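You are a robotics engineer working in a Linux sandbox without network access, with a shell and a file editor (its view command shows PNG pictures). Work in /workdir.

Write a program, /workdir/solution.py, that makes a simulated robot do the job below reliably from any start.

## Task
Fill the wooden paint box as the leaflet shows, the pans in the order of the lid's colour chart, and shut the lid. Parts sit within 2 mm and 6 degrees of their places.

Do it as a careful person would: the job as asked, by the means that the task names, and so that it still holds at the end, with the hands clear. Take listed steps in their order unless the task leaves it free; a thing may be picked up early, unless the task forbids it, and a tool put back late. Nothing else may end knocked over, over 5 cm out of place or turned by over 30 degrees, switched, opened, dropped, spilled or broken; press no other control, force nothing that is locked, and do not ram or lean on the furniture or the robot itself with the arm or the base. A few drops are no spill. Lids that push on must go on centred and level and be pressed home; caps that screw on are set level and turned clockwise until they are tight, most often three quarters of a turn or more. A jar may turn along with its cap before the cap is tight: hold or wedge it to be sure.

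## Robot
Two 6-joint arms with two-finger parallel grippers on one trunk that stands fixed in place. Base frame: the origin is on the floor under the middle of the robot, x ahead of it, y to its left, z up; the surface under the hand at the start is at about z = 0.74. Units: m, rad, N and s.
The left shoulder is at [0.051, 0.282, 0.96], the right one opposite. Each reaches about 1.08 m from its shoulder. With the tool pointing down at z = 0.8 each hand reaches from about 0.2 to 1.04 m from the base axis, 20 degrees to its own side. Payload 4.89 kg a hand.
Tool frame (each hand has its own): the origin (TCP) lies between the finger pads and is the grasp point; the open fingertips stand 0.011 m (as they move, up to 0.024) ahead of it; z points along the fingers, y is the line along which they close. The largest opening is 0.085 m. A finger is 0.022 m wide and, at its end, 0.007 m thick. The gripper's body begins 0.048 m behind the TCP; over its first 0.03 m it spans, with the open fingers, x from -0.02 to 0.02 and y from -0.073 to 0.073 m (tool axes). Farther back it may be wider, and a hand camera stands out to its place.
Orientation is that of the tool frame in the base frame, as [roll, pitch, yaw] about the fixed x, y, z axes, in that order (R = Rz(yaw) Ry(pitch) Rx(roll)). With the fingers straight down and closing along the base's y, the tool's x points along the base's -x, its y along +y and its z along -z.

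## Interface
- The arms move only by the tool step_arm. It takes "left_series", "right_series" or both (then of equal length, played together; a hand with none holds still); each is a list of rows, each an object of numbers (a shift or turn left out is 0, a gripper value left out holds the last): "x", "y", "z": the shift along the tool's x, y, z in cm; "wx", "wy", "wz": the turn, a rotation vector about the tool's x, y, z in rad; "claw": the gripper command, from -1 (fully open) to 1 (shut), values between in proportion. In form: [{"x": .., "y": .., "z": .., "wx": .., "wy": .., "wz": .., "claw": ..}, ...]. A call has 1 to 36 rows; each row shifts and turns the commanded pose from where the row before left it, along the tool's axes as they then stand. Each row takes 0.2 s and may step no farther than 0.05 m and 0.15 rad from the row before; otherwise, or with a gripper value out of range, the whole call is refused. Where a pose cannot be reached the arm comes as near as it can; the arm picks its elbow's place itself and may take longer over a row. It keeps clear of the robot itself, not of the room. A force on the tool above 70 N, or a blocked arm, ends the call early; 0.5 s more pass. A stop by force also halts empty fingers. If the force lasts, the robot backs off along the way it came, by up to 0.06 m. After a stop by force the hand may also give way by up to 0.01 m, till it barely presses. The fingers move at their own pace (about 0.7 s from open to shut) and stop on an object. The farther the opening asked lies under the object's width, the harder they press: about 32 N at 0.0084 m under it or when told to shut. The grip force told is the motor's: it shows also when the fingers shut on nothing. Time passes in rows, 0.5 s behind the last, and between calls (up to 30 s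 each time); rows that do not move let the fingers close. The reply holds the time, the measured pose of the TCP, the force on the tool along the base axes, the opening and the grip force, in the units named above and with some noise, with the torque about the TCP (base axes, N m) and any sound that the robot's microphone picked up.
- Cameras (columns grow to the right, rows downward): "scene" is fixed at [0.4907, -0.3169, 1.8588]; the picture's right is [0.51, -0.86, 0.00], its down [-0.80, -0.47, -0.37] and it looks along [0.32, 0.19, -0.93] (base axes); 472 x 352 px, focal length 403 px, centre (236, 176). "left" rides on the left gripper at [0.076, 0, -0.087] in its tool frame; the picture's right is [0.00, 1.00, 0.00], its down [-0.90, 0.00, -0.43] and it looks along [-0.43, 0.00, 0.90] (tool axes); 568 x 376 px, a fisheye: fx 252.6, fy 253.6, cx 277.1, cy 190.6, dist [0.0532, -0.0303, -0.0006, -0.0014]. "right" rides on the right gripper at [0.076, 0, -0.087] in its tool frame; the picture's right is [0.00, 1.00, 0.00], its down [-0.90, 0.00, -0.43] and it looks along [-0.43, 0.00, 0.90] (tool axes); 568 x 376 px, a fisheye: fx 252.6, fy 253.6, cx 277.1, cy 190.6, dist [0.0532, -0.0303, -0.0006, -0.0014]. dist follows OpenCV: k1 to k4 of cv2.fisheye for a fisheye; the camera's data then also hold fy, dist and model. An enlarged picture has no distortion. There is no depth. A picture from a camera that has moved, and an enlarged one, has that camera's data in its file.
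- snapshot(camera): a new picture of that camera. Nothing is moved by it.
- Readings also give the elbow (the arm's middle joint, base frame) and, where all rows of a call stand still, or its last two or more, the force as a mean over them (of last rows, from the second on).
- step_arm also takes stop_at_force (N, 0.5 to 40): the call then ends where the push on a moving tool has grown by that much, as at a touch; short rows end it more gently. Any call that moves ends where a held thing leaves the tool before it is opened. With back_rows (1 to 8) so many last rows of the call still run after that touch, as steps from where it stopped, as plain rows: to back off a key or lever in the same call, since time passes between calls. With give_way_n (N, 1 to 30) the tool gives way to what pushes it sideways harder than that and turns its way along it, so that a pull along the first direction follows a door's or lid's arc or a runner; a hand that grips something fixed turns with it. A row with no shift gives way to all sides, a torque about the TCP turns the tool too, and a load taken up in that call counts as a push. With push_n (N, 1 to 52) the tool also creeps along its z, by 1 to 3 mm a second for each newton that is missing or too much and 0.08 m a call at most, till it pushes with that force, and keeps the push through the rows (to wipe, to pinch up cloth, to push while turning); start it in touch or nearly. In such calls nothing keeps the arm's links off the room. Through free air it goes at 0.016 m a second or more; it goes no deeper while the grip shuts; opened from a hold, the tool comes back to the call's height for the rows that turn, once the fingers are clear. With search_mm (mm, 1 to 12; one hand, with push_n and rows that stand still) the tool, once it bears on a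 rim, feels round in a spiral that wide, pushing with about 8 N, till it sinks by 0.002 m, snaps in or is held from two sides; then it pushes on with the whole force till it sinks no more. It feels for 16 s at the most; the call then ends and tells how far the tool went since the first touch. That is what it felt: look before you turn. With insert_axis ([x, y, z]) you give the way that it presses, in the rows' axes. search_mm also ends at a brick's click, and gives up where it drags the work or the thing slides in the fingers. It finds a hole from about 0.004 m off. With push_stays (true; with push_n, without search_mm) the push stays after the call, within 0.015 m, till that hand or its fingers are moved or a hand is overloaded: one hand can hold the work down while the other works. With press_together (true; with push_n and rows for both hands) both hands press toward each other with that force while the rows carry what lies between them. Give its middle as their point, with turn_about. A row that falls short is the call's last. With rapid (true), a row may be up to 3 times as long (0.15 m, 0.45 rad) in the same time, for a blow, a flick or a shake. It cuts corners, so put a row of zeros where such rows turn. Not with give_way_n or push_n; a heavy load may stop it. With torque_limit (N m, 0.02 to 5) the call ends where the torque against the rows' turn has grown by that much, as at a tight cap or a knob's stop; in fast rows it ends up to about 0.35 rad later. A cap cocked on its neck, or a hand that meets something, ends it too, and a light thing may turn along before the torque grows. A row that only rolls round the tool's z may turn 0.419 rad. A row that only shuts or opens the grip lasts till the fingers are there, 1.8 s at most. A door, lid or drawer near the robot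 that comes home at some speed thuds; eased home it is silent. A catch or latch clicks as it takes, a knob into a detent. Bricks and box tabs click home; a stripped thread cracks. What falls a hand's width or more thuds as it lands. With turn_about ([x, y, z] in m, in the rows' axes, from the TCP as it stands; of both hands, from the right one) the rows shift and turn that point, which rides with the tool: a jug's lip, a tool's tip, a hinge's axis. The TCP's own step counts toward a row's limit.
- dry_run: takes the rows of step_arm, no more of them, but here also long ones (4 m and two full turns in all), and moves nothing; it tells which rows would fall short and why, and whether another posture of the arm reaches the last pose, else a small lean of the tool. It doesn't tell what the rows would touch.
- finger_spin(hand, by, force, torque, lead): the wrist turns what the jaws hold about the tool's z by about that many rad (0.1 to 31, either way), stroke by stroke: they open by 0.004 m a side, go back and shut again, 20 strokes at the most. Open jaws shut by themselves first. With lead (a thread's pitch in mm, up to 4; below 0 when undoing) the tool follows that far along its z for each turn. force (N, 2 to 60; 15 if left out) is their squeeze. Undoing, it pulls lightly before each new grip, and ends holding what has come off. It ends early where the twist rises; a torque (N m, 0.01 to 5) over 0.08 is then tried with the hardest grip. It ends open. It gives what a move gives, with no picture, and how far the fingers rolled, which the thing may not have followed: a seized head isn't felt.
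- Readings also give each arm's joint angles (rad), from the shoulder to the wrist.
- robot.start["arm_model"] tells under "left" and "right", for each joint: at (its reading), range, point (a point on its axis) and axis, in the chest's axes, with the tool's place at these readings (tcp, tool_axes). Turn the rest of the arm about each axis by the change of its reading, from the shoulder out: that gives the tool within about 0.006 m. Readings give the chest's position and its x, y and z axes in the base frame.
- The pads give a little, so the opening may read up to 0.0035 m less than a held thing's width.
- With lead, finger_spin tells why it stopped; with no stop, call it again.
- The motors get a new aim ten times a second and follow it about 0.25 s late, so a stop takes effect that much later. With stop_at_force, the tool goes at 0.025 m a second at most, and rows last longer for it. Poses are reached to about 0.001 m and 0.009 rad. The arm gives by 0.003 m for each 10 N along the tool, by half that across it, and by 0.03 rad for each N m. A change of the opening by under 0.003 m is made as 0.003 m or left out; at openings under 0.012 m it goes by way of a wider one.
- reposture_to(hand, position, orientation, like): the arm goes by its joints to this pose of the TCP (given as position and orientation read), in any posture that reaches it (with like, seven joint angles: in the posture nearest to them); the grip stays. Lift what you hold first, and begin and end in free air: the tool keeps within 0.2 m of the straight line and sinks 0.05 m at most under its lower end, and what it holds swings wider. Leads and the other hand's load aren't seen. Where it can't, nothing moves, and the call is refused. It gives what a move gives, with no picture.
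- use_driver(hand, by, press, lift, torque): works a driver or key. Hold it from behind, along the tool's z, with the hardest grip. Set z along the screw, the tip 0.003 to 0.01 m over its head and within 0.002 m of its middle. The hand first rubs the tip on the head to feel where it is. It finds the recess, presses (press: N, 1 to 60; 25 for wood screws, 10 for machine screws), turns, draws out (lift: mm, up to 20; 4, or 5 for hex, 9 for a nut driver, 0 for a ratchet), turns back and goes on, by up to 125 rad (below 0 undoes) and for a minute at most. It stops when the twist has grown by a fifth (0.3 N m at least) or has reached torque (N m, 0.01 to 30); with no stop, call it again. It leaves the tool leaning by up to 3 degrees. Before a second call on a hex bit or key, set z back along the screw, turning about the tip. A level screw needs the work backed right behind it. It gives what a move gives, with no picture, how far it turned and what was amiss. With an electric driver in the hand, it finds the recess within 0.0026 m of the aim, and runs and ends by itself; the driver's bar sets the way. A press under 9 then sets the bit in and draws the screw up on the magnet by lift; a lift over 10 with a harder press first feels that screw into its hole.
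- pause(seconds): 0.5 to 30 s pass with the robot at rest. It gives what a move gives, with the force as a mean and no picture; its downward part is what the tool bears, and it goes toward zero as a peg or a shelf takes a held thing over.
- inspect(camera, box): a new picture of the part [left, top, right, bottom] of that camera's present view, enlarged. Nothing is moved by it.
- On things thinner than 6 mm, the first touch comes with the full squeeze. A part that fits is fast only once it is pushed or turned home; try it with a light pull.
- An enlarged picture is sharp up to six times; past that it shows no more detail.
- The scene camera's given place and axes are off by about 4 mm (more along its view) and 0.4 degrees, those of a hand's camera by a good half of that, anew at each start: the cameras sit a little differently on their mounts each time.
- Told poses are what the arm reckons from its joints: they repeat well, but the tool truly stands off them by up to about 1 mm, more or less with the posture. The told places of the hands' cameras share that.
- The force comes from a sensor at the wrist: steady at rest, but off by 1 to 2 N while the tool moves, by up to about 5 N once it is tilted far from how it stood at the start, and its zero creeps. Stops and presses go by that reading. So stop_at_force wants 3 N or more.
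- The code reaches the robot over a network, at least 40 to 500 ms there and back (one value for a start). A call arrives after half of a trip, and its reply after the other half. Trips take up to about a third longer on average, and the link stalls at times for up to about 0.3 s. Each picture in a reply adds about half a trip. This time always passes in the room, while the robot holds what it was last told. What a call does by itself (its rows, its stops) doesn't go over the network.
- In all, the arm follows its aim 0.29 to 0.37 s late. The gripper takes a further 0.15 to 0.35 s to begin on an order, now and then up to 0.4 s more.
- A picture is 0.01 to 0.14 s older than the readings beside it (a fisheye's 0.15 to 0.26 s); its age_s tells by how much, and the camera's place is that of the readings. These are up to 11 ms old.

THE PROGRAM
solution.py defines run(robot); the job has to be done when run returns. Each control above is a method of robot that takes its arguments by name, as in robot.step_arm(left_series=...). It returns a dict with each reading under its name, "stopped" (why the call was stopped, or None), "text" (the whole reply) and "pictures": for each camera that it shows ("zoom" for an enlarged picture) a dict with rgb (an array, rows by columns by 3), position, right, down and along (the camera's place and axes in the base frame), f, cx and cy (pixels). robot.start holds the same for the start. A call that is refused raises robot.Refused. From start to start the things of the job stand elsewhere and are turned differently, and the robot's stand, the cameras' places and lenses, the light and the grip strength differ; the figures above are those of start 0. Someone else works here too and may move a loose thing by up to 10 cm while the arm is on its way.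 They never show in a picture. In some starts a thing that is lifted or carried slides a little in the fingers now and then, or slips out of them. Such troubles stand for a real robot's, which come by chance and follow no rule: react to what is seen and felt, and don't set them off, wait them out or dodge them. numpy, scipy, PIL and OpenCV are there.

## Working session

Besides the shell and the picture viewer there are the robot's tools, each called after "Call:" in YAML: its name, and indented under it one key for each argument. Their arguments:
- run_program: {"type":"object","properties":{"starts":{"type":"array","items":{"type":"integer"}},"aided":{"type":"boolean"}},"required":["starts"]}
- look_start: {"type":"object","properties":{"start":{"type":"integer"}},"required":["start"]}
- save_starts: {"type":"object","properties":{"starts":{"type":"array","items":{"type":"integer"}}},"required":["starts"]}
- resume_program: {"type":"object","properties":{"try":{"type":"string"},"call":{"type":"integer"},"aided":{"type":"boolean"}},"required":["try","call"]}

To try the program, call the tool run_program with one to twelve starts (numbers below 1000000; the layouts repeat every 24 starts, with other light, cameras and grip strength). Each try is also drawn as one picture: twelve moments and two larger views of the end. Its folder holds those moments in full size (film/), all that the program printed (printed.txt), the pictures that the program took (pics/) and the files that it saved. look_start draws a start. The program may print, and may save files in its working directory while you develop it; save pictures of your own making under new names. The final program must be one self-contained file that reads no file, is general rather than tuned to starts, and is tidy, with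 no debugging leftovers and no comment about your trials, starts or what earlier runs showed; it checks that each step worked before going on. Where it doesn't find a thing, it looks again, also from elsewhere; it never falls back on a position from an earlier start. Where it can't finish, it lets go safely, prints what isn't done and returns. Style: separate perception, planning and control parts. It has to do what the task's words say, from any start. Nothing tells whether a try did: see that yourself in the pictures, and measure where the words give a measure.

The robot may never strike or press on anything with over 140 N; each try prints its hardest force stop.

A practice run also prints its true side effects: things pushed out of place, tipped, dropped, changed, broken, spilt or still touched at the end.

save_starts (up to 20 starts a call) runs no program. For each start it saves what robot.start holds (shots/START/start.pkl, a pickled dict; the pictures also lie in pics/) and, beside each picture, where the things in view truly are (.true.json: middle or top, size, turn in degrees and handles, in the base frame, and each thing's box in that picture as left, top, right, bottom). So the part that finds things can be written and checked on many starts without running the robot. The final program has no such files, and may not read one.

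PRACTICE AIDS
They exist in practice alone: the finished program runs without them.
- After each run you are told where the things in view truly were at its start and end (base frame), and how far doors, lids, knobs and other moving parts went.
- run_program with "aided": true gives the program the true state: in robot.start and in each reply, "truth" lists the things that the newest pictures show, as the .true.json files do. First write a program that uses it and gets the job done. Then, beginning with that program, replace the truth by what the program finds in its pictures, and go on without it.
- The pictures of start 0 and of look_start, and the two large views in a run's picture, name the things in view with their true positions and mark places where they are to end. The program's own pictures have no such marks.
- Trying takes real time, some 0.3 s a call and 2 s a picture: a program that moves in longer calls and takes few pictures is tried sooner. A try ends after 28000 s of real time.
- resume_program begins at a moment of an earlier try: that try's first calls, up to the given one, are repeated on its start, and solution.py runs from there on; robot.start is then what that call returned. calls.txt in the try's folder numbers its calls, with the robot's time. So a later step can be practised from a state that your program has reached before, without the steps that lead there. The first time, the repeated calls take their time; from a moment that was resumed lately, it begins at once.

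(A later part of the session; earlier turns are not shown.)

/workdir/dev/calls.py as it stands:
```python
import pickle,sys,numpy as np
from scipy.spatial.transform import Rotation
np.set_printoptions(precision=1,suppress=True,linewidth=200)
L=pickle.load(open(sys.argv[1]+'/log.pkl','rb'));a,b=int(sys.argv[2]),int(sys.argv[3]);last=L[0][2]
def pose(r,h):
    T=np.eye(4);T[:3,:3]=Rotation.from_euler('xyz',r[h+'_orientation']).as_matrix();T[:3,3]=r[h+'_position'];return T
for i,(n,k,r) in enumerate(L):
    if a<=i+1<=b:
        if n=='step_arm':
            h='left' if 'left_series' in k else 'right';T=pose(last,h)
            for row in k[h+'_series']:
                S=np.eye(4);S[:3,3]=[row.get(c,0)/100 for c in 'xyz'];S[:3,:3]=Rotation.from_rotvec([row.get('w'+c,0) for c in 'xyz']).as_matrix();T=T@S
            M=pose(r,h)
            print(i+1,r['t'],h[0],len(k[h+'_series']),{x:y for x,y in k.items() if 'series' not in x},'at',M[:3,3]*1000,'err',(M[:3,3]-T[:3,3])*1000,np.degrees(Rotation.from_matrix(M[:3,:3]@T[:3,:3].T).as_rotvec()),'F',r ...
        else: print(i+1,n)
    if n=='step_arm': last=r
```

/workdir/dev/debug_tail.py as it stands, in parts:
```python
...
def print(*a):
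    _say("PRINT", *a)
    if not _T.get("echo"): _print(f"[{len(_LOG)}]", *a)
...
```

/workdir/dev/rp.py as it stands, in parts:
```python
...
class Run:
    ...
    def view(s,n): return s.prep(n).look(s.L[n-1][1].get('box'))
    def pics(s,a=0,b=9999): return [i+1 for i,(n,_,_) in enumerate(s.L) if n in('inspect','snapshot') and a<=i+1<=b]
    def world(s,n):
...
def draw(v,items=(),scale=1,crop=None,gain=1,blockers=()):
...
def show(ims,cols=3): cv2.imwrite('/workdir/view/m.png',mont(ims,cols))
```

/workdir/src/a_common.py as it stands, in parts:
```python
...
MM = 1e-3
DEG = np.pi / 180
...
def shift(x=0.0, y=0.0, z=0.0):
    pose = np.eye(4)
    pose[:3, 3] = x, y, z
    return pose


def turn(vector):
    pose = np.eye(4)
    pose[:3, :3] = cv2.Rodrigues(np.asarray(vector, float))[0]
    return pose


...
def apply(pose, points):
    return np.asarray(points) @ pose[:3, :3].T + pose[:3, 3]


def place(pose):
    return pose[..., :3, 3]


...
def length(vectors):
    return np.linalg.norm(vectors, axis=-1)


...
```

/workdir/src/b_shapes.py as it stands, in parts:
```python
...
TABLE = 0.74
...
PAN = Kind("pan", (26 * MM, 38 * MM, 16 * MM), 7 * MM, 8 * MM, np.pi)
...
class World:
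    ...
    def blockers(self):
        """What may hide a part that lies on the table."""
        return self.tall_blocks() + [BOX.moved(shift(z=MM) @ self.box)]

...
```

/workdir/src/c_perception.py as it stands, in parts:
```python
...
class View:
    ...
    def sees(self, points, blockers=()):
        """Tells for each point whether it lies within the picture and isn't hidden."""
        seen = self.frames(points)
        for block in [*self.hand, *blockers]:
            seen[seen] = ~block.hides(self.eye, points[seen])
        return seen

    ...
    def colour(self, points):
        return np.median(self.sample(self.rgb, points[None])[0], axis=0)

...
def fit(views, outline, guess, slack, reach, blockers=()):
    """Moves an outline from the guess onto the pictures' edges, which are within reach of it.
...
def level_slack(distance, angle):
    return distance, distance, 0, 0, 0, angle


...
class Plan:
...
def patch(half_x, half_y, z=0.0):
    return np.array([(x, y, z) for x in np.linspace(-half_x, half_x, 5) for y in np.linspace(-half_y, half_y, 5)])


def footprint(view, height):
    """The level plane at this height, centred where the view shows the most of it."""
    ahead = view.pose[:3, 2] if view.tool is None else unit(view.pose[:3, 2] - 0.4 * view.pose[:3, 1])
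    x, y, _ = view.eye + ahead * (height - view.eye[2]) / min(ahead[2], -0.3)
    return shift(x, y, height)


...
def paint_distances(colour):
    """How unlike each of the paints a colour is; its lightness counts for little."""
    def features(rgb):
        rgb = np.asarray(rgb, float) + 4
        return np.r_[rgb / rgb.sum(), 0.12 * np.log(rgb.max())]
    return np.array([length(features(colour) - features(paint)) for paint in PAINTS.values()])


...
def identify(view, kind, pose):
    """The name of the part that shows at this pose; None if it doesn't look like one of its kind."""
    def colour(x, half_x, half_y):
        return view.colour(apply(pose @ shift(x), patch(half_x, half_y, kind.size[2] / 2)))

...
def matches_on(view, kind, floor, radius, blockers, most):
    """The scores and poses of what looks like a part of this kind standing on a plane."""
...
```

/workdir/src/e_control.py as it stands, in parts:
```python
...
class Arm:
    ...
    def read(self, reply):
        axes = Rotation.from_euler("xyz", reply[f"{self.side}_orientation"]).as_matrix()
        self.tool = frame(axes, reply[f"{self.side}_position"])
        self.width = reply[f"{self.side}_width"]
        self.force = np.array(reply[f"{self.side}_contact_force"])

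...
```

View /workdir/view/m.png

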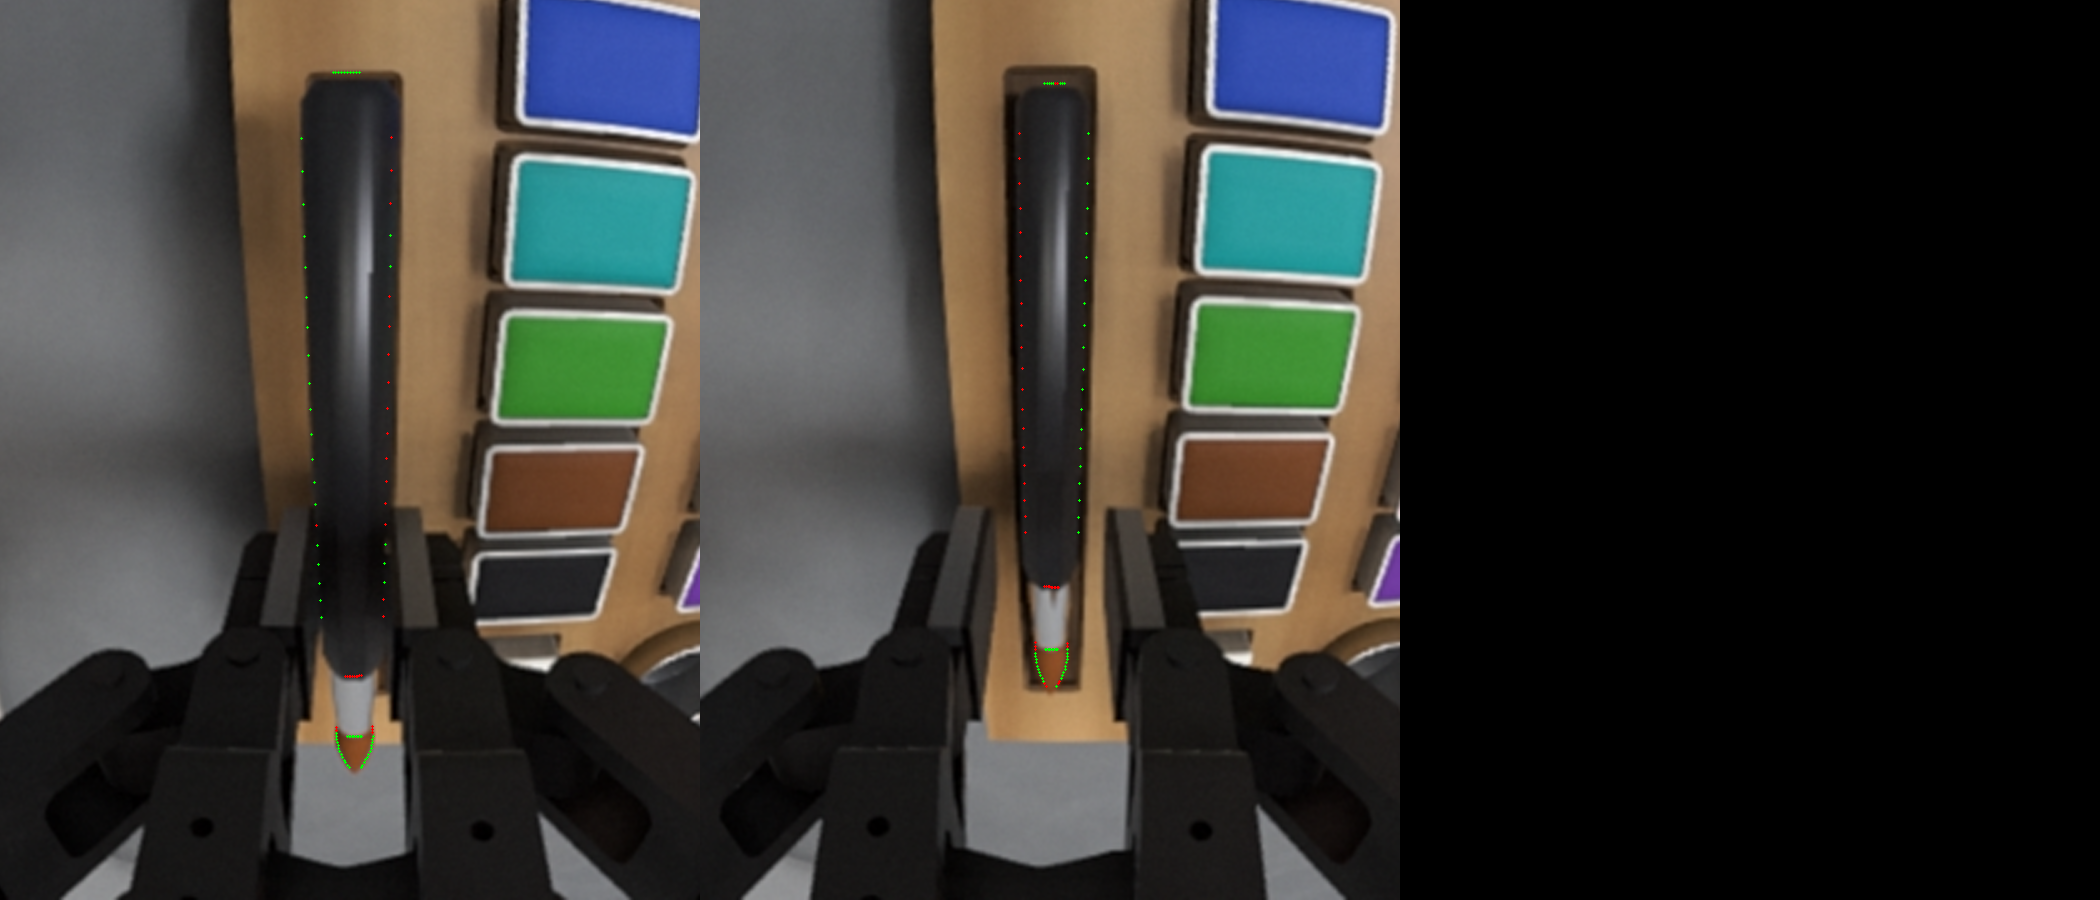

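```bash
cd /workdir && cut -c1-150 runs/011_start3/trace.txt | awk -F'[][ ]' '($2<=182)||($2>=214&&$2<=303)' | grep -v "sits_well.*True" | sed -E 's/ sup [0-9.]+ [0-9.]+//' | grep -v "distinct.*;" | cut -c1-110; ls shots/*/ | head -5; head -c 600 shots/0/pics/000_scene.true.json
```

```text
[4 6s] calibrated_mount sup 1.00(0.3 1.0 2.0 | 0.0 0.0 0.1)
[18 23s] calibrated_mount sup 1.00(-0.7 -2.8 -3.2 | 0.0 0.0 0.0)
[30 37s] find_box 686.5,58.0,762.0@5.3
[30 37s] read_chart usual
[30 37s] SEARCH yellow pan [0.672 0.217 0.762]
[32 65s] search 620.0,392.6,748.0@95.7
[34 75s] distinct yellow pan 621.2,392.5,748.0@96.4 q772
[34 75s] PICK yellow pan left tilt 0 w38 o50 
[39 88s] STOP row 23 (left hand): the held thing left the tool; the comma
[39 88s] PRINT Trying again: a part slipped out of the fingers.
[40 89s] SEARCH yellow pan [0.502 0.137 0.819]
[42 91s] search 519.6,109.9,748.0@10.3
[44 95s] distinct yellow pan 519.5,110.4,748.0@10.2 q772
[44 95s] PICK yellow pan left tilt 0 w38 o50 
[50 105s] fit_held sup 1.00 (0.5 0.0 -0.6 | -0.0 -0.9 0.6)
[50 105s] fit_box (1.4 0.4 -0.1 | 0.0 -0.0 -0.0) 687.9,58.6,761.9@5.3
[52 110s] RELEASE off (-0.3 0.0 0.4 | -0.0 0.9 0.7) w 38.1 F [ 0.3  0.4 -0.1]
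[55 113s] fit_box (-0.2 -0.1 0.1 | 0.0 0.0 -0.0) 687.7,58.5,762.1@5.3
[58 122s] distinct orange pan 859.0,-41.2,748.0@-4.4 q769
[58 122s] PICK orange pan right tilt 0 w38 o50 
[64 134s] fit_held sup 0.99 (1.5 0.0 -0.9 | -0.0 -0.4 0.1)
[64 134s] fit_box (-0.7 -0.2 -0.5 | -0.1 0.1 -0.3) 687.1,58.2,761.5@5.0
[66 138s] STOP row 8 (right hand): the force on the tool changed by as muc
[67 146s] STOP row 3 (right hand): it sank and bears again, or is held fro
[67 146s] wiggle_down the right tool went since the first touch: [0.0014, -0.002, -0.0045] / stopped in row 3 
[67 146s] RELEASE off (-0.4 -1.8 0.4 | -0.4 0.5 -0.2) w 38.1 F [ 0.1 -0.6  0.7]
[70 149s] fit_box (0.7 -1.7 -0.5 | -0.1 0.1 0.2) 687.9,56.6,761.5@5.2
[73 159s] distinct red pan 660.5,230.6,748.0@36.5 q629
[73 159s] PICK red pan left tilt 45 w26 o38 fetch
[79 177s] STOP row 13 (left hand): the force on the tool changed by as muc
[79 177s] RELEASE off (-0.8 0.2 -0.3 | -0.1 0.2 0.2) w 25.9 F [0.1 1.  2.5]
[84 189s] distinct red pan 485.9,57.6,748.0@36.2 q768
[84 189s] PICK red pan right tilt 0 w38 o50 
[90 200s] fit_held sup 0.97 (1.0 0.0 -4.6 | -0.0 -0.8 0.0)
[90 200s] fit_box (0.1 0.1 -0.2 | -0.1 0.2 0.0) 688.0,56.7,761.8@5.2
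[92 204s] RELEASE off (-0.1 0.2 -3.9 | 0.4 1.0 0.3) w 38.1 F [ 2.   0.3 -0.4]
[95 207s] fit_box (-0.1 -0.1 -0.3 | -0.1 0.2 -0.0) 687.9,56.6,761.7@5.2
[98 217s] distinct pink pan 1022.5,225.3,748.0@171.0 q770
[98 217s] PICK pink pan left tilt 20 w38 o50 
[104 230s] fit_held sup 1.00 (-1.8 -0.0 -1.5 | -0.0 1.2 -0.1)
[104 230s] fit_box (1.0 0.1 0.3 | -0.0 -0.0 0.3) 688.8,56.8,762.3@5.6
[106 235s] STOP row 9 (left hand): the force on the tool changed by as much
[107 242s] STOP row 3 (left hand): it sank and bears again, or is held from
[107 242s] wiggle_down the left tool went since the first touch: [-0.0018, -0.0007, 0.0003] / stopped in row 3
[107 242s] RELEASE off (0.9 -0.4 -1.5 | 0.2 0.1 0.5) w 38.1 F [-1.2  0.   0.2]
[110 246s] fit_box (-2.6 -0.8 0.1 | -0.1 0.0 -0.6) 686.3,55.7,762.1@5.0
[113 254s] distinct purple pan 752.6,-313.0,748.0@158.4 q768
[113 254s] PICK purple pan right tilt 0 w38 o50 
[119 267s] fit_held sup 0.97 (-0.9 -0.0 -1.6 | 0.0 0.1 -0.0)
[119 267s] fit_box (-0.7 -0.1 -0.1 | -0.0 0.3 -0.3) 685.6,55.5,761.9@4.7
[121 272s] RELEASE off (0.1 -0.5 -0.8 | 0.1 0.1 0.1) w 38.1 F [ 1.7  2.2 -0.9]
[124 275s] fit_box (-0.2 -0.1 -0.2 | -0.0 0.3 -0.0) 685.4,55.4,761.8@4.7
[127 285s] distinct blue pan 793.5,307.7,748.0@35.0 q772
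[127 285s] PICK blue pan left tilt 15 w38 o50 
[132 300s] STOP row 30 (left hand): the held thing left the tool; the comma
[132 300s] PRINT Trying again: a part slipped out of the fingers.
[133 302s] SEARCH blue pan [0.687 0.035 0.83 ]
[139 322s] find_fallen max 0.98 678.9,35.4,770.4@1.9 tilt 1
[139 322s] search 678.9,35.4,770.4@1.9
[142 349s] distinct blue pan 678.3,35.3,770.4@1.9 q726
[142 349s] PICK blue pan right tilt 0 w38 o50 
[148 359s] fit_held sup 1.00 (1.8 0.0 -2.7 | -0.0 -0.5 0.5)
[148 359s] fit_box (-0.0 0.3 -0.5 | -0.0 0.1 0.0) 685.3,55.7,761.5@4.8
[150 363s] STOP row 9 (right hand): the force on the tool changed by as muc
[151 370s] STOP row 3 (right hand): it sank and bears again, or is held fro
[151 370s] wiggle_down the right tool went since the first touch: [0.0001, -0.002, -0.0046] / stopped in row 3
[151 370s] RELEASE off (1.1 -1.8 -1.2 | -0.7 0.4 0.1) w 38.1 F [ 0.5 -1.7  1.7]
[154 374s] fit_box (-0.6 -1.3 -0.6 | 0.0 0.1 0.2) 684.8,54.4,761.4@5.0
[156 377s] distinct teal pan 640.6,-101.0,748.0@70.2 q768
[156 377s] PICK teal pan right tilt 0 w38 o50 
[162 388s] fit_held sup 0.99 (1.8 0.0 -1.6 | -0.0 -0.2 -0.2)
[162 388s] fit_box (-0.1 -0.1 -0.7 | -0.2 0.2 -0.0) 684.7,54.3,761.3@4.9
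[164 393s] RELEASE off (1.2 -0.1 -0.6 | 0.5 0.2 -0.1) w 38.1 F [ 3.   0.  -0.5]
[167 396s] fit_box (0.2 0.0 -0.5 | -0.2 0.2 -0.0) 685.0,54.3,761.5@4.9
[170 409s] distinct green pan 792.0,219.8,748.0@49.5 q726
[172 417s] distinct green pan 793.0,221.1,748.0@49.2 q464
[174 425s] distinct green pan 792.3,220.0,748.0@49.4 q773
[176 434s] distinct green pan 793.1,221.1,748.0@49.3 q464
[176 434s] PRINT Trying again: the green pan doesn't keep its place.
[178 444s] distinct green pan 792.2,220.0,748.0@49.4 q690
[180 452s] distinct green pan 793.1,221.2,748.0@49.2 q469
[182 461s] distinct green pan 792.5,220.2,748.0@49.4 q612
[214 603s] distinct green pan 792.2,219.8,748.0@49.4 q621
[216 611s] distinct green pan 793.0,221.2,748.0@49.2 q469
[216 611s] PRINT Trying again: the green pan doesn't keep its place.
[218 621s] distinct green pan 792.5,220.2,748.0@49.4 q691
[220 629s] distinct green pan 793.1,221.3,748.0@49.3 q463
[222 637s] distinct green pan 792.5,220.6,748.0@49.4 q565
[224 640s] distinct green pan 791.1,218.8,748.0@49.6 q762
[224 640s] PICK green pan left tilt 45 w38 o50 fetch
[231 661s] RELEASE off (-0.1 1.0 -0.1 | 0.0 -0.2 0.2) w 38.1 F [0.4 0.3 4. ]
[235 667s] distinct green pan 485.5,58.2,748.0@140.0 q774
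[235 667s] PICK green pan left tilt 0 w38 o50 
[241 677s] fit_held sup 0.92 (-0.3 -0.1 -1.0 | 0.0 0.9 -0.1)
[241 677s] fit_box (0.5 0.1 0.1 | 0.1 0.0 0.3) 685.4,54.5,762.1@5.3
[243 682s] RELEASE off (-0.2 -0.6 -1.3 | -0.5 0.7 0.2) w 38.1 F [ 0.7 -0.6  0.1]
[246 685s] fit_box (0.1 0.1 0.1 | 0.1 -0.0 0.0) 685.5,54.6,762.1@5.3
[248 692s] distinct brown pan 978.2,22.9,748.0@9.9 q770
[248 692s] PICK brown pan left tilt 30 w38 o50 
[254 708s] fit_held max 0.90 (-0.4 -0.0 -2.0 | -0.0 3.5 0.1)
[254 708s] fit_box (-0.5 -0.2 0.1 | 0.3 -0.0 -0.3) 684.9,54.4,762.1@5.0
[256 713s] RELEASE off (-0.5 -0.3 -2.1 | -0.2 3.4 -0.0) w 38.1 F [ 1.  -1.1  2.4]
[259 716s] fit_box (0.3 -0.1 -0.0 | 0.3 -0.0 0.0) 685.2,54.3,762.0@5.0
[261 722s] distinct black pan 875.4,374.8,748.0@167.2 q771
[261 722s] PICK black pan left tilt 0 w38 o50 
[267 735s] fit_held sup 0.92 (-0.1 -0.1 -0.6 | 0.0 1.1 0.4)
[267 735s] fit_box (0.2 -0.0 -0.1 | 0.0 -0.1 0.3) 685.5,54.3,761.9@5.3
[269 739s] RELEASE off (-0.8 0.1 -0.2 | -0.0 1.2 0.5) w 38.1 F [ 1.7 -0.1  0.3]
[272 742s] fit_box (-0.1 0.1 -0.1 | 0.1 -0.0 0.0) 685.3,54.4,761.9@5.3
[274 749s] distinct wax block 708.4,360.8,747.0@73.3 q772
[274 749s] PICK wax block left tilt 0 w24 o36 
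[280 764s] fit_held max 0.70 (-8.0 -0.4 -10.1 | 0.5 -21.7 -1.6)
[280 764s] fit_box (0.1 -0.4 -0.1 | 0.1 -0.1 0.0) 685.5,54.0,761.9@5.3
[282 769s] STOP row 6 (left hand): the force on the tool changed by as much
[283 781s] STOP row 3 (left hand): it sank and bears again, or is held from
[283 781s] wiggle_down the left tool went since the first touch: [0.0026, -0.0017, -0.0048] / stopped in row 3
[283 781s] RELEASE off (17.2 -3.8 -6.0 | -0.2 -22.4 1.0) w 24.1 F [0.6 0.3 1.5]
[286 784s] fit_box (-3.9 -2.2 0.3 | 0.0 0.1 -0.9) 681.8,51.4,762.3@4.4
[289 795s] distinct water cup 650.5,-219.5,751.0@0.0 q644
[291 798s] distinct water cup 650.5,-219.4,751.0@0.0 q447
[291 798s] PICK water cup right tilt 0 w44 o56 
[297 810s] fit_held sup 0.98 (1.5 0.1 -0.9 | -0.0 1.1 -0.0)
[297 810s] fit_box (-1.5 0.9 -0.8 | -0.0 0.0 -0.5) 680.2,52.3,761.2@3.9
[299 816s] RELEASE off (1.2 0.1 0.1 | -0.0 -0.9 0.1) w 44.1 F [-0.1  0.5 -1.1]
[302 819s] fit_box (0.2 -0.2 -0.4 | 0.0 -0.0 0.3) 680.4,52.0,761.6@4.2

shots/0/:
pics
start.pkl

shots/1/:
{"time_s": 0.0, "things": [{"name": "wooden paint box", "centre": [0.873, -0.013, 0.751], "size": [0.235, 0.17, 0.022], "yaw": 20.0, "tilt": 0, "foot_top_z": [0.74, 0.762], "box": [176, 119, 249, 202]}, {"name": "large green pan", "centre": [0.679, 0.326, 0.748], "size": [0.026, 0.038, 0.016], "yaw": 79.0, "tilt": 0, "foot_top_z": [0.74, 0.756], "box": [76, 151, 92, 166]}, {"name": "large red pan", "centre": [0.681, 0.19, 0.748], "size": [0.026, 0.038, 0.016], "yaw": -14.0, "tilt": 0, "foot_top_z": [0.74, 0.756], "box": [113, 171, 129, 187]}, {"name": "large blue pan", "centre": [0.8, 0.231, 0
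```

```bash
cd /workdir && export OMP_NUM_THREADS=1 OPENBLAS_NUM_THREADS=1 && for r in "63 67" "103 107" "147 151" "279 283"; do python3 dev/calls.py runs/011_start3 $r | cut -c1-170| sed 's/insert_axis.*}//'; done; cat > /tmp/v.py <<'EOF'
exec(open('dev/rp.py').read())
ims=[]
for run,ns in (('011_start3',(280,)),('011_start4',(287,291,313)),('011_start1',(197,)),('011_start0',(228,))):
    R=Run(run)
    for n in ns:
        v=R.view(n);ims.append(draw(v,[],1))
show(ims,3)
EOF
python3 /tmp/v.py
```

```text
63 133.7 r 15 {} at [623.1 101.4 816.7] err [0.6 0.8 0.7] [ 0.1  0.1 -0. ] F [0.5, 0.1, -0.5] w 0.0381 40.0 
64 inspect
65 136.0 r 6 {} at [620.6 100.  797.1] err [-0.3 -0.6 -0.2] [ 0.2 -0.4 -0.1] F [0.0, 0.6, -0.5] w 0.0381 40.7 
66 138.3 r 9 {'stop_at_force': 8} at [621.  100.9 790.4] err [0.1 0.3 4.6] [-0.1 -0.1 -0.1] F [-0.2, 0.0, 0.0] w 0.0381 39.8 row 8 (
67 145.8 r 3 {'push_n': 10, 'search_mm': 3, ' at [622.7  99.  785.6] err [ 1.7 -1.9 -4.8]
103 230.5 l 23 {} at [678.4 103.  817.4] err [ 0.  -0.9  0.5] [ 0.1  0.2 -0.1] F [-0.2, 0.1, -0.1] w 0.0381 40.1 
104 inspect
105 232.8 l 6 {} at [677.9 103.7 800. ] err [ 0.2 -0.2  0.1] [ 0.1 -0.2  0. ] F [-0.1, -0.1, -0.1] w 0.0381 39.9 
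106 235.2 l 9 {'stop_at_force': 8} at [679.3 104.1 792.1] err [1.6 0.2 3.7] [ 0.  -0.4  0.4] F [0.2, 0.3, 0.9] w 0.0381 39.8 row 9 (
107 242.5 l 3 {'push_n': 10, 'search_mm': 3, ' at [677.7 103.5 788. ] err [-1.6 -0.6 -4.1] 
147 358.6 r 7 {} at [594.9  33.6 815.8] err [ 0.1 -0.2 -0.2] [ 0.2  0.1 -0.1] F [0.4, 0.8, -0.5] w 0.0381 39.7 
148 inspect
149 360.8 r 5 {} at [593.5  33.7 799.9] err [ 0.2 -0.2  0.5] [-0.3 -0.1 -0.1] F [0.1, 0.9, -0.6] w 0.0381 39.8 
150 363.2 r 9 {'stop_at_force': 8} at [593.6  34.5 792.1] err [0.3 0.6 4.2] [ 0.1  0.3 -0.1] F [0.7, 0.4, 0.2] w 0.0381 39.4 row 9 (
151 370.4 r 3 {'push_n': 10, 'search_mm': 3, ' at [593.8  32.2 787.2] err [ 0.2 -2.3 -4.
279 764.2 l 30 {} at [770.6  49.2 817.5] err [1.3 1.1 2.3] [-0.5  0.1  0.2] F [1.5, -0.2, 0.1] w 0.0241 31.7 
280 inspect
281 767.4 l 7 {} at [749.8  44.5 801.4] err [-0.1 -0.3  0.3] [ 0.2 -0.1  0.1] F [0.9, 0.6, 0.0] w 0.0241 31.6 
282 769.3 l 8 {'stop_at_force': 8} at [750.1  44.3 798.3] err [ 0.2 -0.6  6.7] [ 0.2 -0.1  0.1] F [1.4, 0.5, 1.1] w 0.0241 32.2 row 6 (
283 781.4 l 3 {'push_n': 10, 'search_mm': 3, ' at [752.7  42.4 793.2] err [ 2.6 -1.9 -5.1] [-
```

View /workdir/view/m.png

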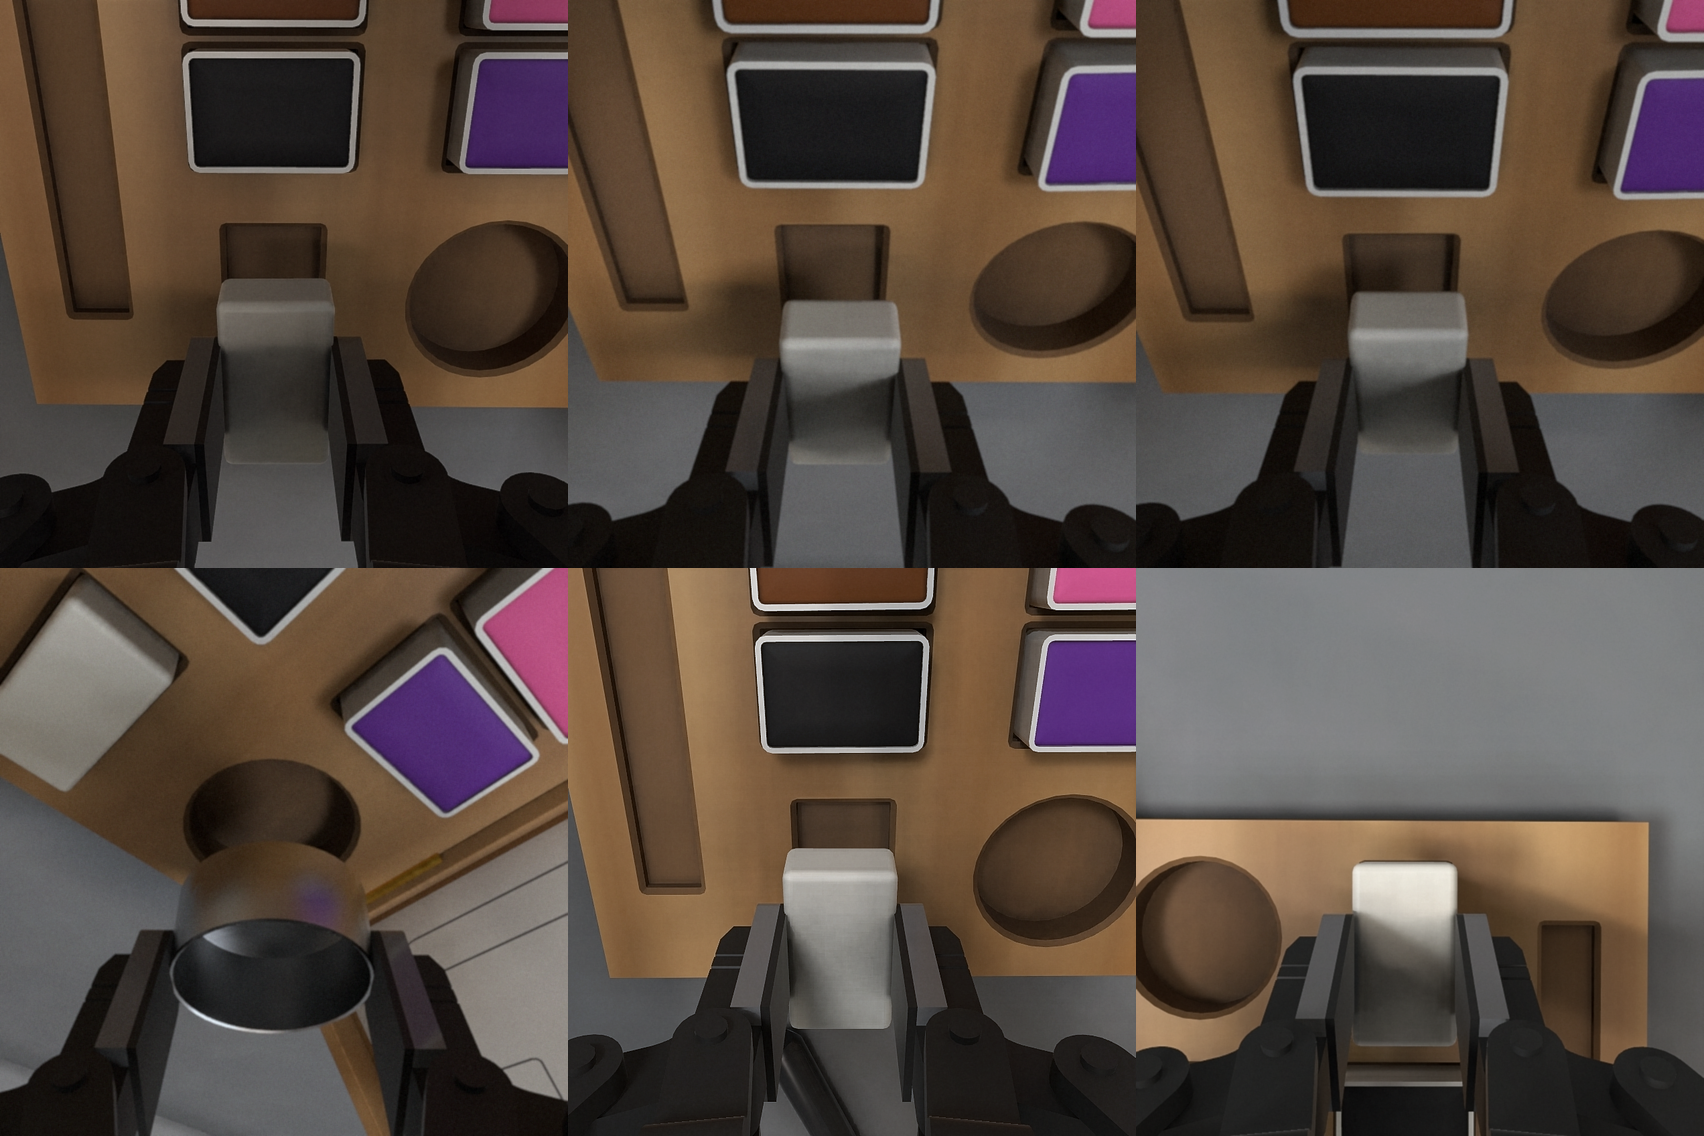

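```bash
cd /workdir && for s in 0 1 4; do python3 dev/calls.py runs/011_start$s 1 400 | grep -E "force': 8|search" | sed -E "s/\{.*\}//; s/at \[[^]]*\]//" | cut -c1-100; done; cut -c1-130 runs/011_start4/trace.txt | awk -F'[][ ]' '($2>=30&&$2<=75)||($2>=334)' 
```

```text
52 109.3 l 9   err [0.5 0.4 0.2] [ 0.3 -0.1  0.2] F [-0.2, 0.3, -0.1] w 0.0378 32.1 
66 137.6 r 9   err [0.1 0.1 0.5] [ 0.  -0.2 -0. ] F [1.9, 1.1, 0.6] w 0.0378 31.6 
80 168.1 l 9   err [1.1 0.4 0.6] [ 0.2  0.1 -0. ] F [2.5, 1.3, 0.2] w 0.0378 31.5 
94 198.4 r 8   err [ 1.5 -0.5  3.5] [ 0.2 -0.5  0. ] F [2.6, 0.8, 6.2] w 0.0378 31.6 
98 204.2 r 8   err [0.8 0.  3.6] [-0.  -0.2 -0. ] F [2.6, 0.0, 6.5] w 0.0378 32.0 
102 210.0 r 8   err [ 1.5 -0.5  3.5] [ 0.1 -0.2  0. ] F [1.8, 0.4, 6.0] w 0.0378 31.4 
119 247.1 l 9   err [ 0.7 -0.1  0.8] [0.2 0.3 0. ] F [1.2, 0.8, -0.5] w 0.0378 32.6 
132 270.9 l 9   err [1.  0.2 3.8] [ 0.1 -0.5 -0.1] F [0.6, 0.1, 0.4] w 0.0378 31.8 row 9 (
133 277.5 l 3   err [-1.9  0.6 -4.3] [ 0.  -0.6  0.5] F [1.2, 0.0, -0.1] w 0.0378 32.3 row 3 (
146 307.4 l 9   err [ 0.8  0.7 -0.6] [ 0.1 -0.5  0.1] F [1.7, -0.1, -1.3] w 0.0378 31.6 
160 335.9 r 9   err [ 0.6 -0.2  0.3] [ 0.   0.2 -0.1] F [3.5, 1.7, 1.2] w 0.0378 31.6 
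174 367.4 l 9   err [ 0.6 -0.1  3.8] [-0.  -0.3 -0.2] F [1.2, 2.7, 5.6] w 0.0378 31.8 
178 373.6 l 9   err [ 0.8  0.6 -0.4] [ 0.1 -0.2 -0.2] F [2.7, 1.4, -0.9] w 0.0378 31.3 
192 403.7 r 9   err [0.9 0.2 0.6] [ 0.2  0.  -0.1] F [-0.1, -0.6, 0.5] w 0.0378 31.8 
216 457.8 l 9   err [1.5 0.5 0.2] [ 0.   0.  -0.2] F [2.8, 1.5, 0.0] w 0.0378 31.9 
230 493.8 l 8   err [ 0.1 -0.   1.2] [-0.1 -0.  -0.1] F [0.3, -0.2, 0.9] w 0.0242 25.6 
243 525.9 l 11   err [-0.3 -0.4 -0.2] [-0.3  0.  -0.4] F [0.1, 0.8, 0.0] w 0.0437 24.9 
257 557.7 r 6   err [0.6 0.5 0.1] [-0.4  0.1  0.3] F [0.0, -0.2, 0.5] w 0.014 22.4 
67 176.9 r 9   err [0.  0.4 0.2] [-0.  -0.2 -0.1] F [-0.9, 2.1, 1.7] w 0.038 31.7 
80 205.5 r 9   err [ 0.5 -0.   4.7] [-0.   0.   0.2] F [-0.5, -0.4, 2.0] w 0.038 32.2 row 9 (
81 214.0 r 3   err [-2.2 -0.5 -4.8] [ 1.  -0.1 -0.2] F [0.7, 1.0, 2.6] w 0.038 31.9 row 3 (
94 237.4 r 9   err [0.2 0.6 0.3] [0.3 0.1 0. ] F [0.2, 0.1, 1.1] w 0.038 31.7 
107 260.3 r 9   err [-0.2 -0.1  0.2] [ 0.4 -0.2 -0.1] F [-0.1, 2.9, 2.9] w 0.038 31.9 
120 290.2 r 9   err [-0.3  0.5  0.4] [ 0.2 -0.3 -0.1] F [-0.1, 3.5, 0.9] w 0.038 32.5 
133 314.7 r 9   err [0.5 0.3 0.2] [0.1 0.4 0.1] F [-0.6, 1.4, 0.3] w 0.038 31.5 
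146 341.4 r 9   err [0.6 0.  4.4] [0.1 0.  0.1] F [0.0, 0.2, 2.1] w 0.038 32.1 row 9 (
147 348.2 r 3   err [-1.9 -1.1 -4.5] [ 0.8 -0.3  0.2] F [0.8, 0.7, 1.4] w 0.038 31.4 row 3 (
160 372.4 r 9   err [-0.4  0.3  0.6] [ 0.3  0.  -0. ] F [-1.1, 2.8, 1.8] w 0.038 32.3 
173 397.1 r 9   err [-0.3  0.2  0.2] [-0.1 -0.1 -0.1] F [0.6, 0.1, 2.2] w 0.038 31.8 
186 421.7 r 9   err [-0.2  0.5  0.1] [-0.  -0.1 -0. ] F [0.0, -0.4, 1.9] w 0.038 32.0 
199 448.0 r 8   err [-0.2  0.3  0.1] [-0.3  0.2 -0.1] F [0.2, 0.1, 1.7] w 0.024 25.9 
212 473.2 r 11   err [ 0.4 -0.3  0.3] [0.  0.3 0.2] F [0.2, 0.7, 1.8] w 0.0432 31.9 
225 497.7 r 6   err [ 0.4  0.2 -0.1] [ 0.1 -0.1 -0.1] F [0.0, -0.3, 1.0] w 0.014 27.1 
111 356.8 l 9   err [ 0.3 -0.4 -0. ] [0.1 0.2 0. ] F [0.3, 0.0, -0.1] w 0.0381 36.8 
125 387.7 r 9   err [ 0.4 -0.4  0.1] [ 0.1 -0.4  0.1] F [2.3, 1.2, 0.5] w 0.0381 36.7 
150 452.0 r 9   err [0.5 0.1 0.3] [-0.4  0.1 -0.1] F [2.2, -0.1, -0.9] w 0.0381 36.9 
163 476.2 r 9   err [0.9 0.  0.5] [-0.1 -0.2  0. ] F [3.2, -0.4, -1.0] w 0.0381 37.1 
176 504.0 r 9   err [0.7 0.  4.2] [ 0.1 -0.4 -0. ] F [2.4, 1.2, 6.2] w 0.0381 37.0 
180 511.2 r 9   err [ 0.8 -0.   3.8] [ 0.1 -0.2 -0. ] F [3.1, -0.4, 5.4] w 0.0381 37.5 
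184 518.3 r 9   err [0.8 0.2 3.7] [ 0.1 -0.3  0.1] F [1.4, 1.1, 4.2] w 0.0381 36.4 
200 552.1 r 9   err [ 1.1 -0.6  3.8] [0.  0.  0.2] F [3.3, -0.1, 5.6] w 0.0381 36.7 
204 559.5 r 9   err [ 1.1 -0.6  3.8] [ 0.1 -0.1 -0. ] F [1.1, 0.1, 0.4] w 0.0381 36.9 row 9 (
205 577.6 r 3   err [-1.8 -5.8 -4.8] [-0.5 -0.5  0.4] F [0.9, 5.8, 5.8] w 0.0381 36.9 
218 606.1 r 9   err [ 0.7 -0.1  0.8] [-0.  -0.1 -0.1] F [2.6, 0.0, -1.3] w 0.0381 36.6 
231 631.4 r 9   err [0.4 0.3 0.4] [ 0.  -0.  -0.1] F [3.0, 0.6, -1.4] w 0.0381 36.9 
244 659.3 r 9   err [ 0.4 -0.3 -0.1] [-0.   0.2  0.2] F [1.6, 0.0, -1.1] w 0.0381 37.2 
257 683.7 r 9   err [0.7 0.  0.5] [ 0.2 -0.5  0.1] F [3.1, 1.3, -0.7] w 0.0381 36.9 
274 731.5 l 9   err [0.1 0.5 5.6] [-0.   0.   0.4] F [-1.8, -0.6, 1.6] w 0.0381 36.5 row 9 (
275 736.8 l 3   err [ 2.1 -0.1 -6.7] [-0.1 -1.  -0.5] F [-1.3, -0.9, 1.9] w 0.0381 37.1 row 3 (
289 772.3 r 8   err [ 0.2 -0.   4.6] [ 0.2 -0.6 -0. ] F [-2.1, 0.5, 8.3] w 0.0241 29.6 
293 780.4 r 8   err [-0.4  0.   1.7] [-0.  -0.5 -0.2] F [-0.6, 1.3, 2.9] w 0.0241 29.7 
315 829.6 r 11   err [ 0.3 -0.1  0.8] [ 0.3  0.  -0.3] F [0.5, 0.7, 0.3] w 0.0433 29.3 
328 858.7 r 6   err [-0.1 -0.5 -0.1] [ 0.  -0.2 -0. ] F [1.0, 0.4, -1.2] w 0.0141 31.0 
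[30 42s] find_box 882.8,-94.9,762.0@3.1
[30 42s] read_chart usual
[30 42s] distinct brush 801.2,-297.3,747.0@-96.2 q435; wax block 629.1,31.1,747.0@116.9 q322; water cup 705.1,-406.5,751.0@0.0 q25
[30 42s] LEAD_LID 125 -> 82
[36 91s] lid_angle 82.03282240239957 sup 0.68 0.38 max 0.85
[38 96s] distinct yellow pan 954.3,43.6,748.0@153.4 q765
[38 96s] PICK yellow pan left tilt 20 w46 o58 fetch
[44 114s] RELEASE off (0.1 -0.5 0.1 | -0.2 -0.1 -0.2) w 45.9 F [-0.3  0.1  1.1]
[46 117s] SEARCH orange pan [0.874 0.065 0.762]
[48 121s] distinct black pan 815.7,174.1,748.0@35.5 q391; red pan 779.2,62.3,748.0@81.3 q376
[50 128s] distinct 
[52 134s] distinct black pan 814.8,175.0,748.0@35.2 q167; red pan 778.6,62.9,748.0@81.6 q159
[52 134s] find_fallen sup 0.22 0.19 max 0.37 None
[54 154s] distinct 
[54 154s] LEAD_LID 82 -> 125
[60 177s] lid_angle 125.17010477095494 sup 0.77 0.25 max 0.97
[62 185s] distinct 
[64 190s] distinct 
[66 197s] distinct green pan 571.1,204.7,748.0@101.7 q246
[66 197s] PRINT Trying again: the orange pan doesn't show.
[66 197s] SEARCH orange pan [0.874 0.065 0.762]
[69 211s] distinct black pan 814.1,174.9,748.0@35.3 q136
[71 216s] distinct black pan 814.7,174.2,748.0@35.3 q303; wax block 629.4,31.6,747.0@116.7 q177; blue pan 638.6,154.2,748.0@84.3 q
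[73 221s] distinct black pan 816.4,174.1,748.0@35.5 q205; wax block 629.6,31.1,747.0@116.6 q188; red pan 779.9,62.4,748.0@81.2 q18
[73 221s] find_fallen  None
[75 235s] distinct black pan 814.6,174.9,748.0@35.3 q201
[340 896s] lid_angle 66.67811784990717 sup 0.73 0.31 max 0.91
[340 896s] PRINT Trying again: the lid doesn't stand as it should.
[340 896s] LEAD_LID 67 -> 0
[341 903s] PRINT untimeError: debug abort
```

```bash
cd /workdir && export OMP_NUM_THREADS=1 OPENBLAS_NUM_THREADS=1 && cat > /tmp/v.py <<'EOF'
exec(open('dev/rp.py').read())
ims=[]
for run,xy in (('011_start3',(.621,.392,96)),('011_start4',(.624,-.292,22))):
    R=Run(run);W=R.world(30)
    print([l for l in R.trace if 'distinct' in l][0])
    P=shift(*xy[:2],.748)@turn(xy[2]*DEG*Z)
    for n in R.pics(1,30):
        v=R.view(n)
        if v.sees(place(P)[None])[0]:
            f=fit([v],pan_outline,P,level_slack(4*MM,8*DEG),2.5*MM,W.blockers())
            floor, radius = footprint(v, TABLE), min(0.3, 1.1 * (v.eye[2] - TABLE))
            m=[s for s,p in matches_on(v,PAN,floor,radius,W.blockers(),14) if length(place(p)-place(P))<.01]
            c=v.colour(apply(f.pose,patch(.007,.012,.008)))
            print(n,round(f.support,2),round(f.shown,2),identify(v,PAN,f.pose),m,c,paint_distances(c*235/c.max()))
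            ims.append(draw(v,[(pan_outline,f.pose)],5,(place(P),400,400),1.5))
show(ims,4)
EOF
python3 /tmp/v.py
```

```text
[30 37s] distinct wax block 708.0,361.4,747.0@73.4 q437; brush 766.5,-173.2,747.0@-73.0 q430; water cup 652.3,-219.3,751.0@-0.0 q311; red pan 659.4,231.1,748.0@36.0 q255; blue pan 795.1,308.8,748.0@35.4 q231; teal pan 638.7,-100.1,748.0@69.9 q226; purple pan 751.3,-314.8,748.0@158.6 q208; green pan 793.8,221.4,748.0@49.5 q191; black pan 875.1,376.4,748.0@167.5 q189; orange pan 860.3,-41.8,748.0@-2.5 q164; brown pan 979.5,22.4,748.0@9.7 q140; pink pan 1020.8,225.7,748.0@170.8 q132
4 0.89 1.0 yellow pan [np.float32(0.9877976), np.float32(0.61133736), np.float32(0.5517876)] [223.595 181.483  22.321] [0.011 0.148 0.343 0.34  0.531 0.699 0.573 0.327 0.192 0.416]
5 0.52 1.0 yellow pan [np.float32(0.97751087)] [206.177 169.6    23.495] [0.015 0.15  0.344 0.334 0.524 0.69  0.564 0.319 0.188 0.408]
7 0.73 0.58 yellow pan [np.float32(0.6133169)] [236.383 196.475  46.895] [0.053 0.15  0.337 0.294 0.479 0.644 0.523 0.294 0.157 0.37 ]
13 0.54 0.38 None [] [156.209 124.285  76.262] [0.188 0.204 0.333 0.177 0.343 0.511 0.425 0.279 0.121 0.273]
15 0.57 0.71 yellow pan [] [214.194 177.02   26.547] [0.018 0.15  0.344 0.33  0.519 0.684 0.558 0.315 0.184 0.403]
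29 0.0 0.0 None [] [150.713 120.561  23.127] [0.027 0.138 0.33  0.31  0.5   0.669 0.549 0.315 0.166 0.39 ]
[30 42s] distinct brush 801.2,-297.3,747.0@-96.2 q435; wax block 629.1,31.1,747.0@116.9 q322; water cup 705.1,-406.5,751.0@0.0 q255; blue pan 639.0,156.3,748.0@84.3 q224; purple pan 782.0,-451.4,748.0@50.8 q213; black pan 815.6,173.9,748.0@35.4 q209; brown pan 720.8,-234.3,748.0@0.4 q194; teal pan 552.8,-204.7,748.0@35.1 q193; green pan 571.8,204.0,748.0@102.6 q162; pink pan 687.9,-149.2,748.0@146.4 q135; red pan 780.8,62.8,748.0@80.9 q125; yellow pan 953.5,44.1,748.0@155.4 q119
5 0.78 0.4 brown pan [] [205.285 114.541  63.995] [0.157 0.099 0.226 0.184 0.395 0.597 0.537 0.377 0.089 0.343]
13 0.59 0.63 orange pan [] [221.719 108.711  29.887] [0.142 0.014 0.193 0.283 0.5   0.708 0.64  0.446 0.163 0.435]
15 0.57 1.0 orange pan [] [179.444  84.755  21.374] [0.152 0.028 0.187 0.293 0.511 0.722 0.656 0.46  0.175 0.448]
18 0.58 1.0 orange pan [np.float32(0.99242187), np.float32(0.63359463), np.float32(0.628597), np.float32(0.5925741)] [218.631 107.313  35.605] [0.143 0.009 0.189 0.264 0.481 0.69  0.625 0.438 0.148 0.42 ]
19 0.32 1.0 orange pan [np.float32(0.9714432)] [210.108 104.46   36.033] [0.141 0.013 0.192 0.258 0.475 0.683 0.619 0.432 0.142 0.414]
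21 0.39 1.0 orange pan [np.float32(0.9787286)] [217.054 111.667  48.112] [0.143 0.045 0.199 0.228 0.444 0.651 0.589 0.412 0.118 0.387]
27 0.54 0.94 orange pan [np.float32(0.9434474)] [178.095  85.008  21.189] [0.149 0.027 0.19  0.293 0.511 0.721 0.654 0.458 0.174 0.447]
29 0.38 1.0 orange pan [np.float32(0.9689)] [203.065  97.535  26.763] [0.147 0.018 0.188 0.285 0.502 0.712 0.646 0.452 0.166 0.439]
```

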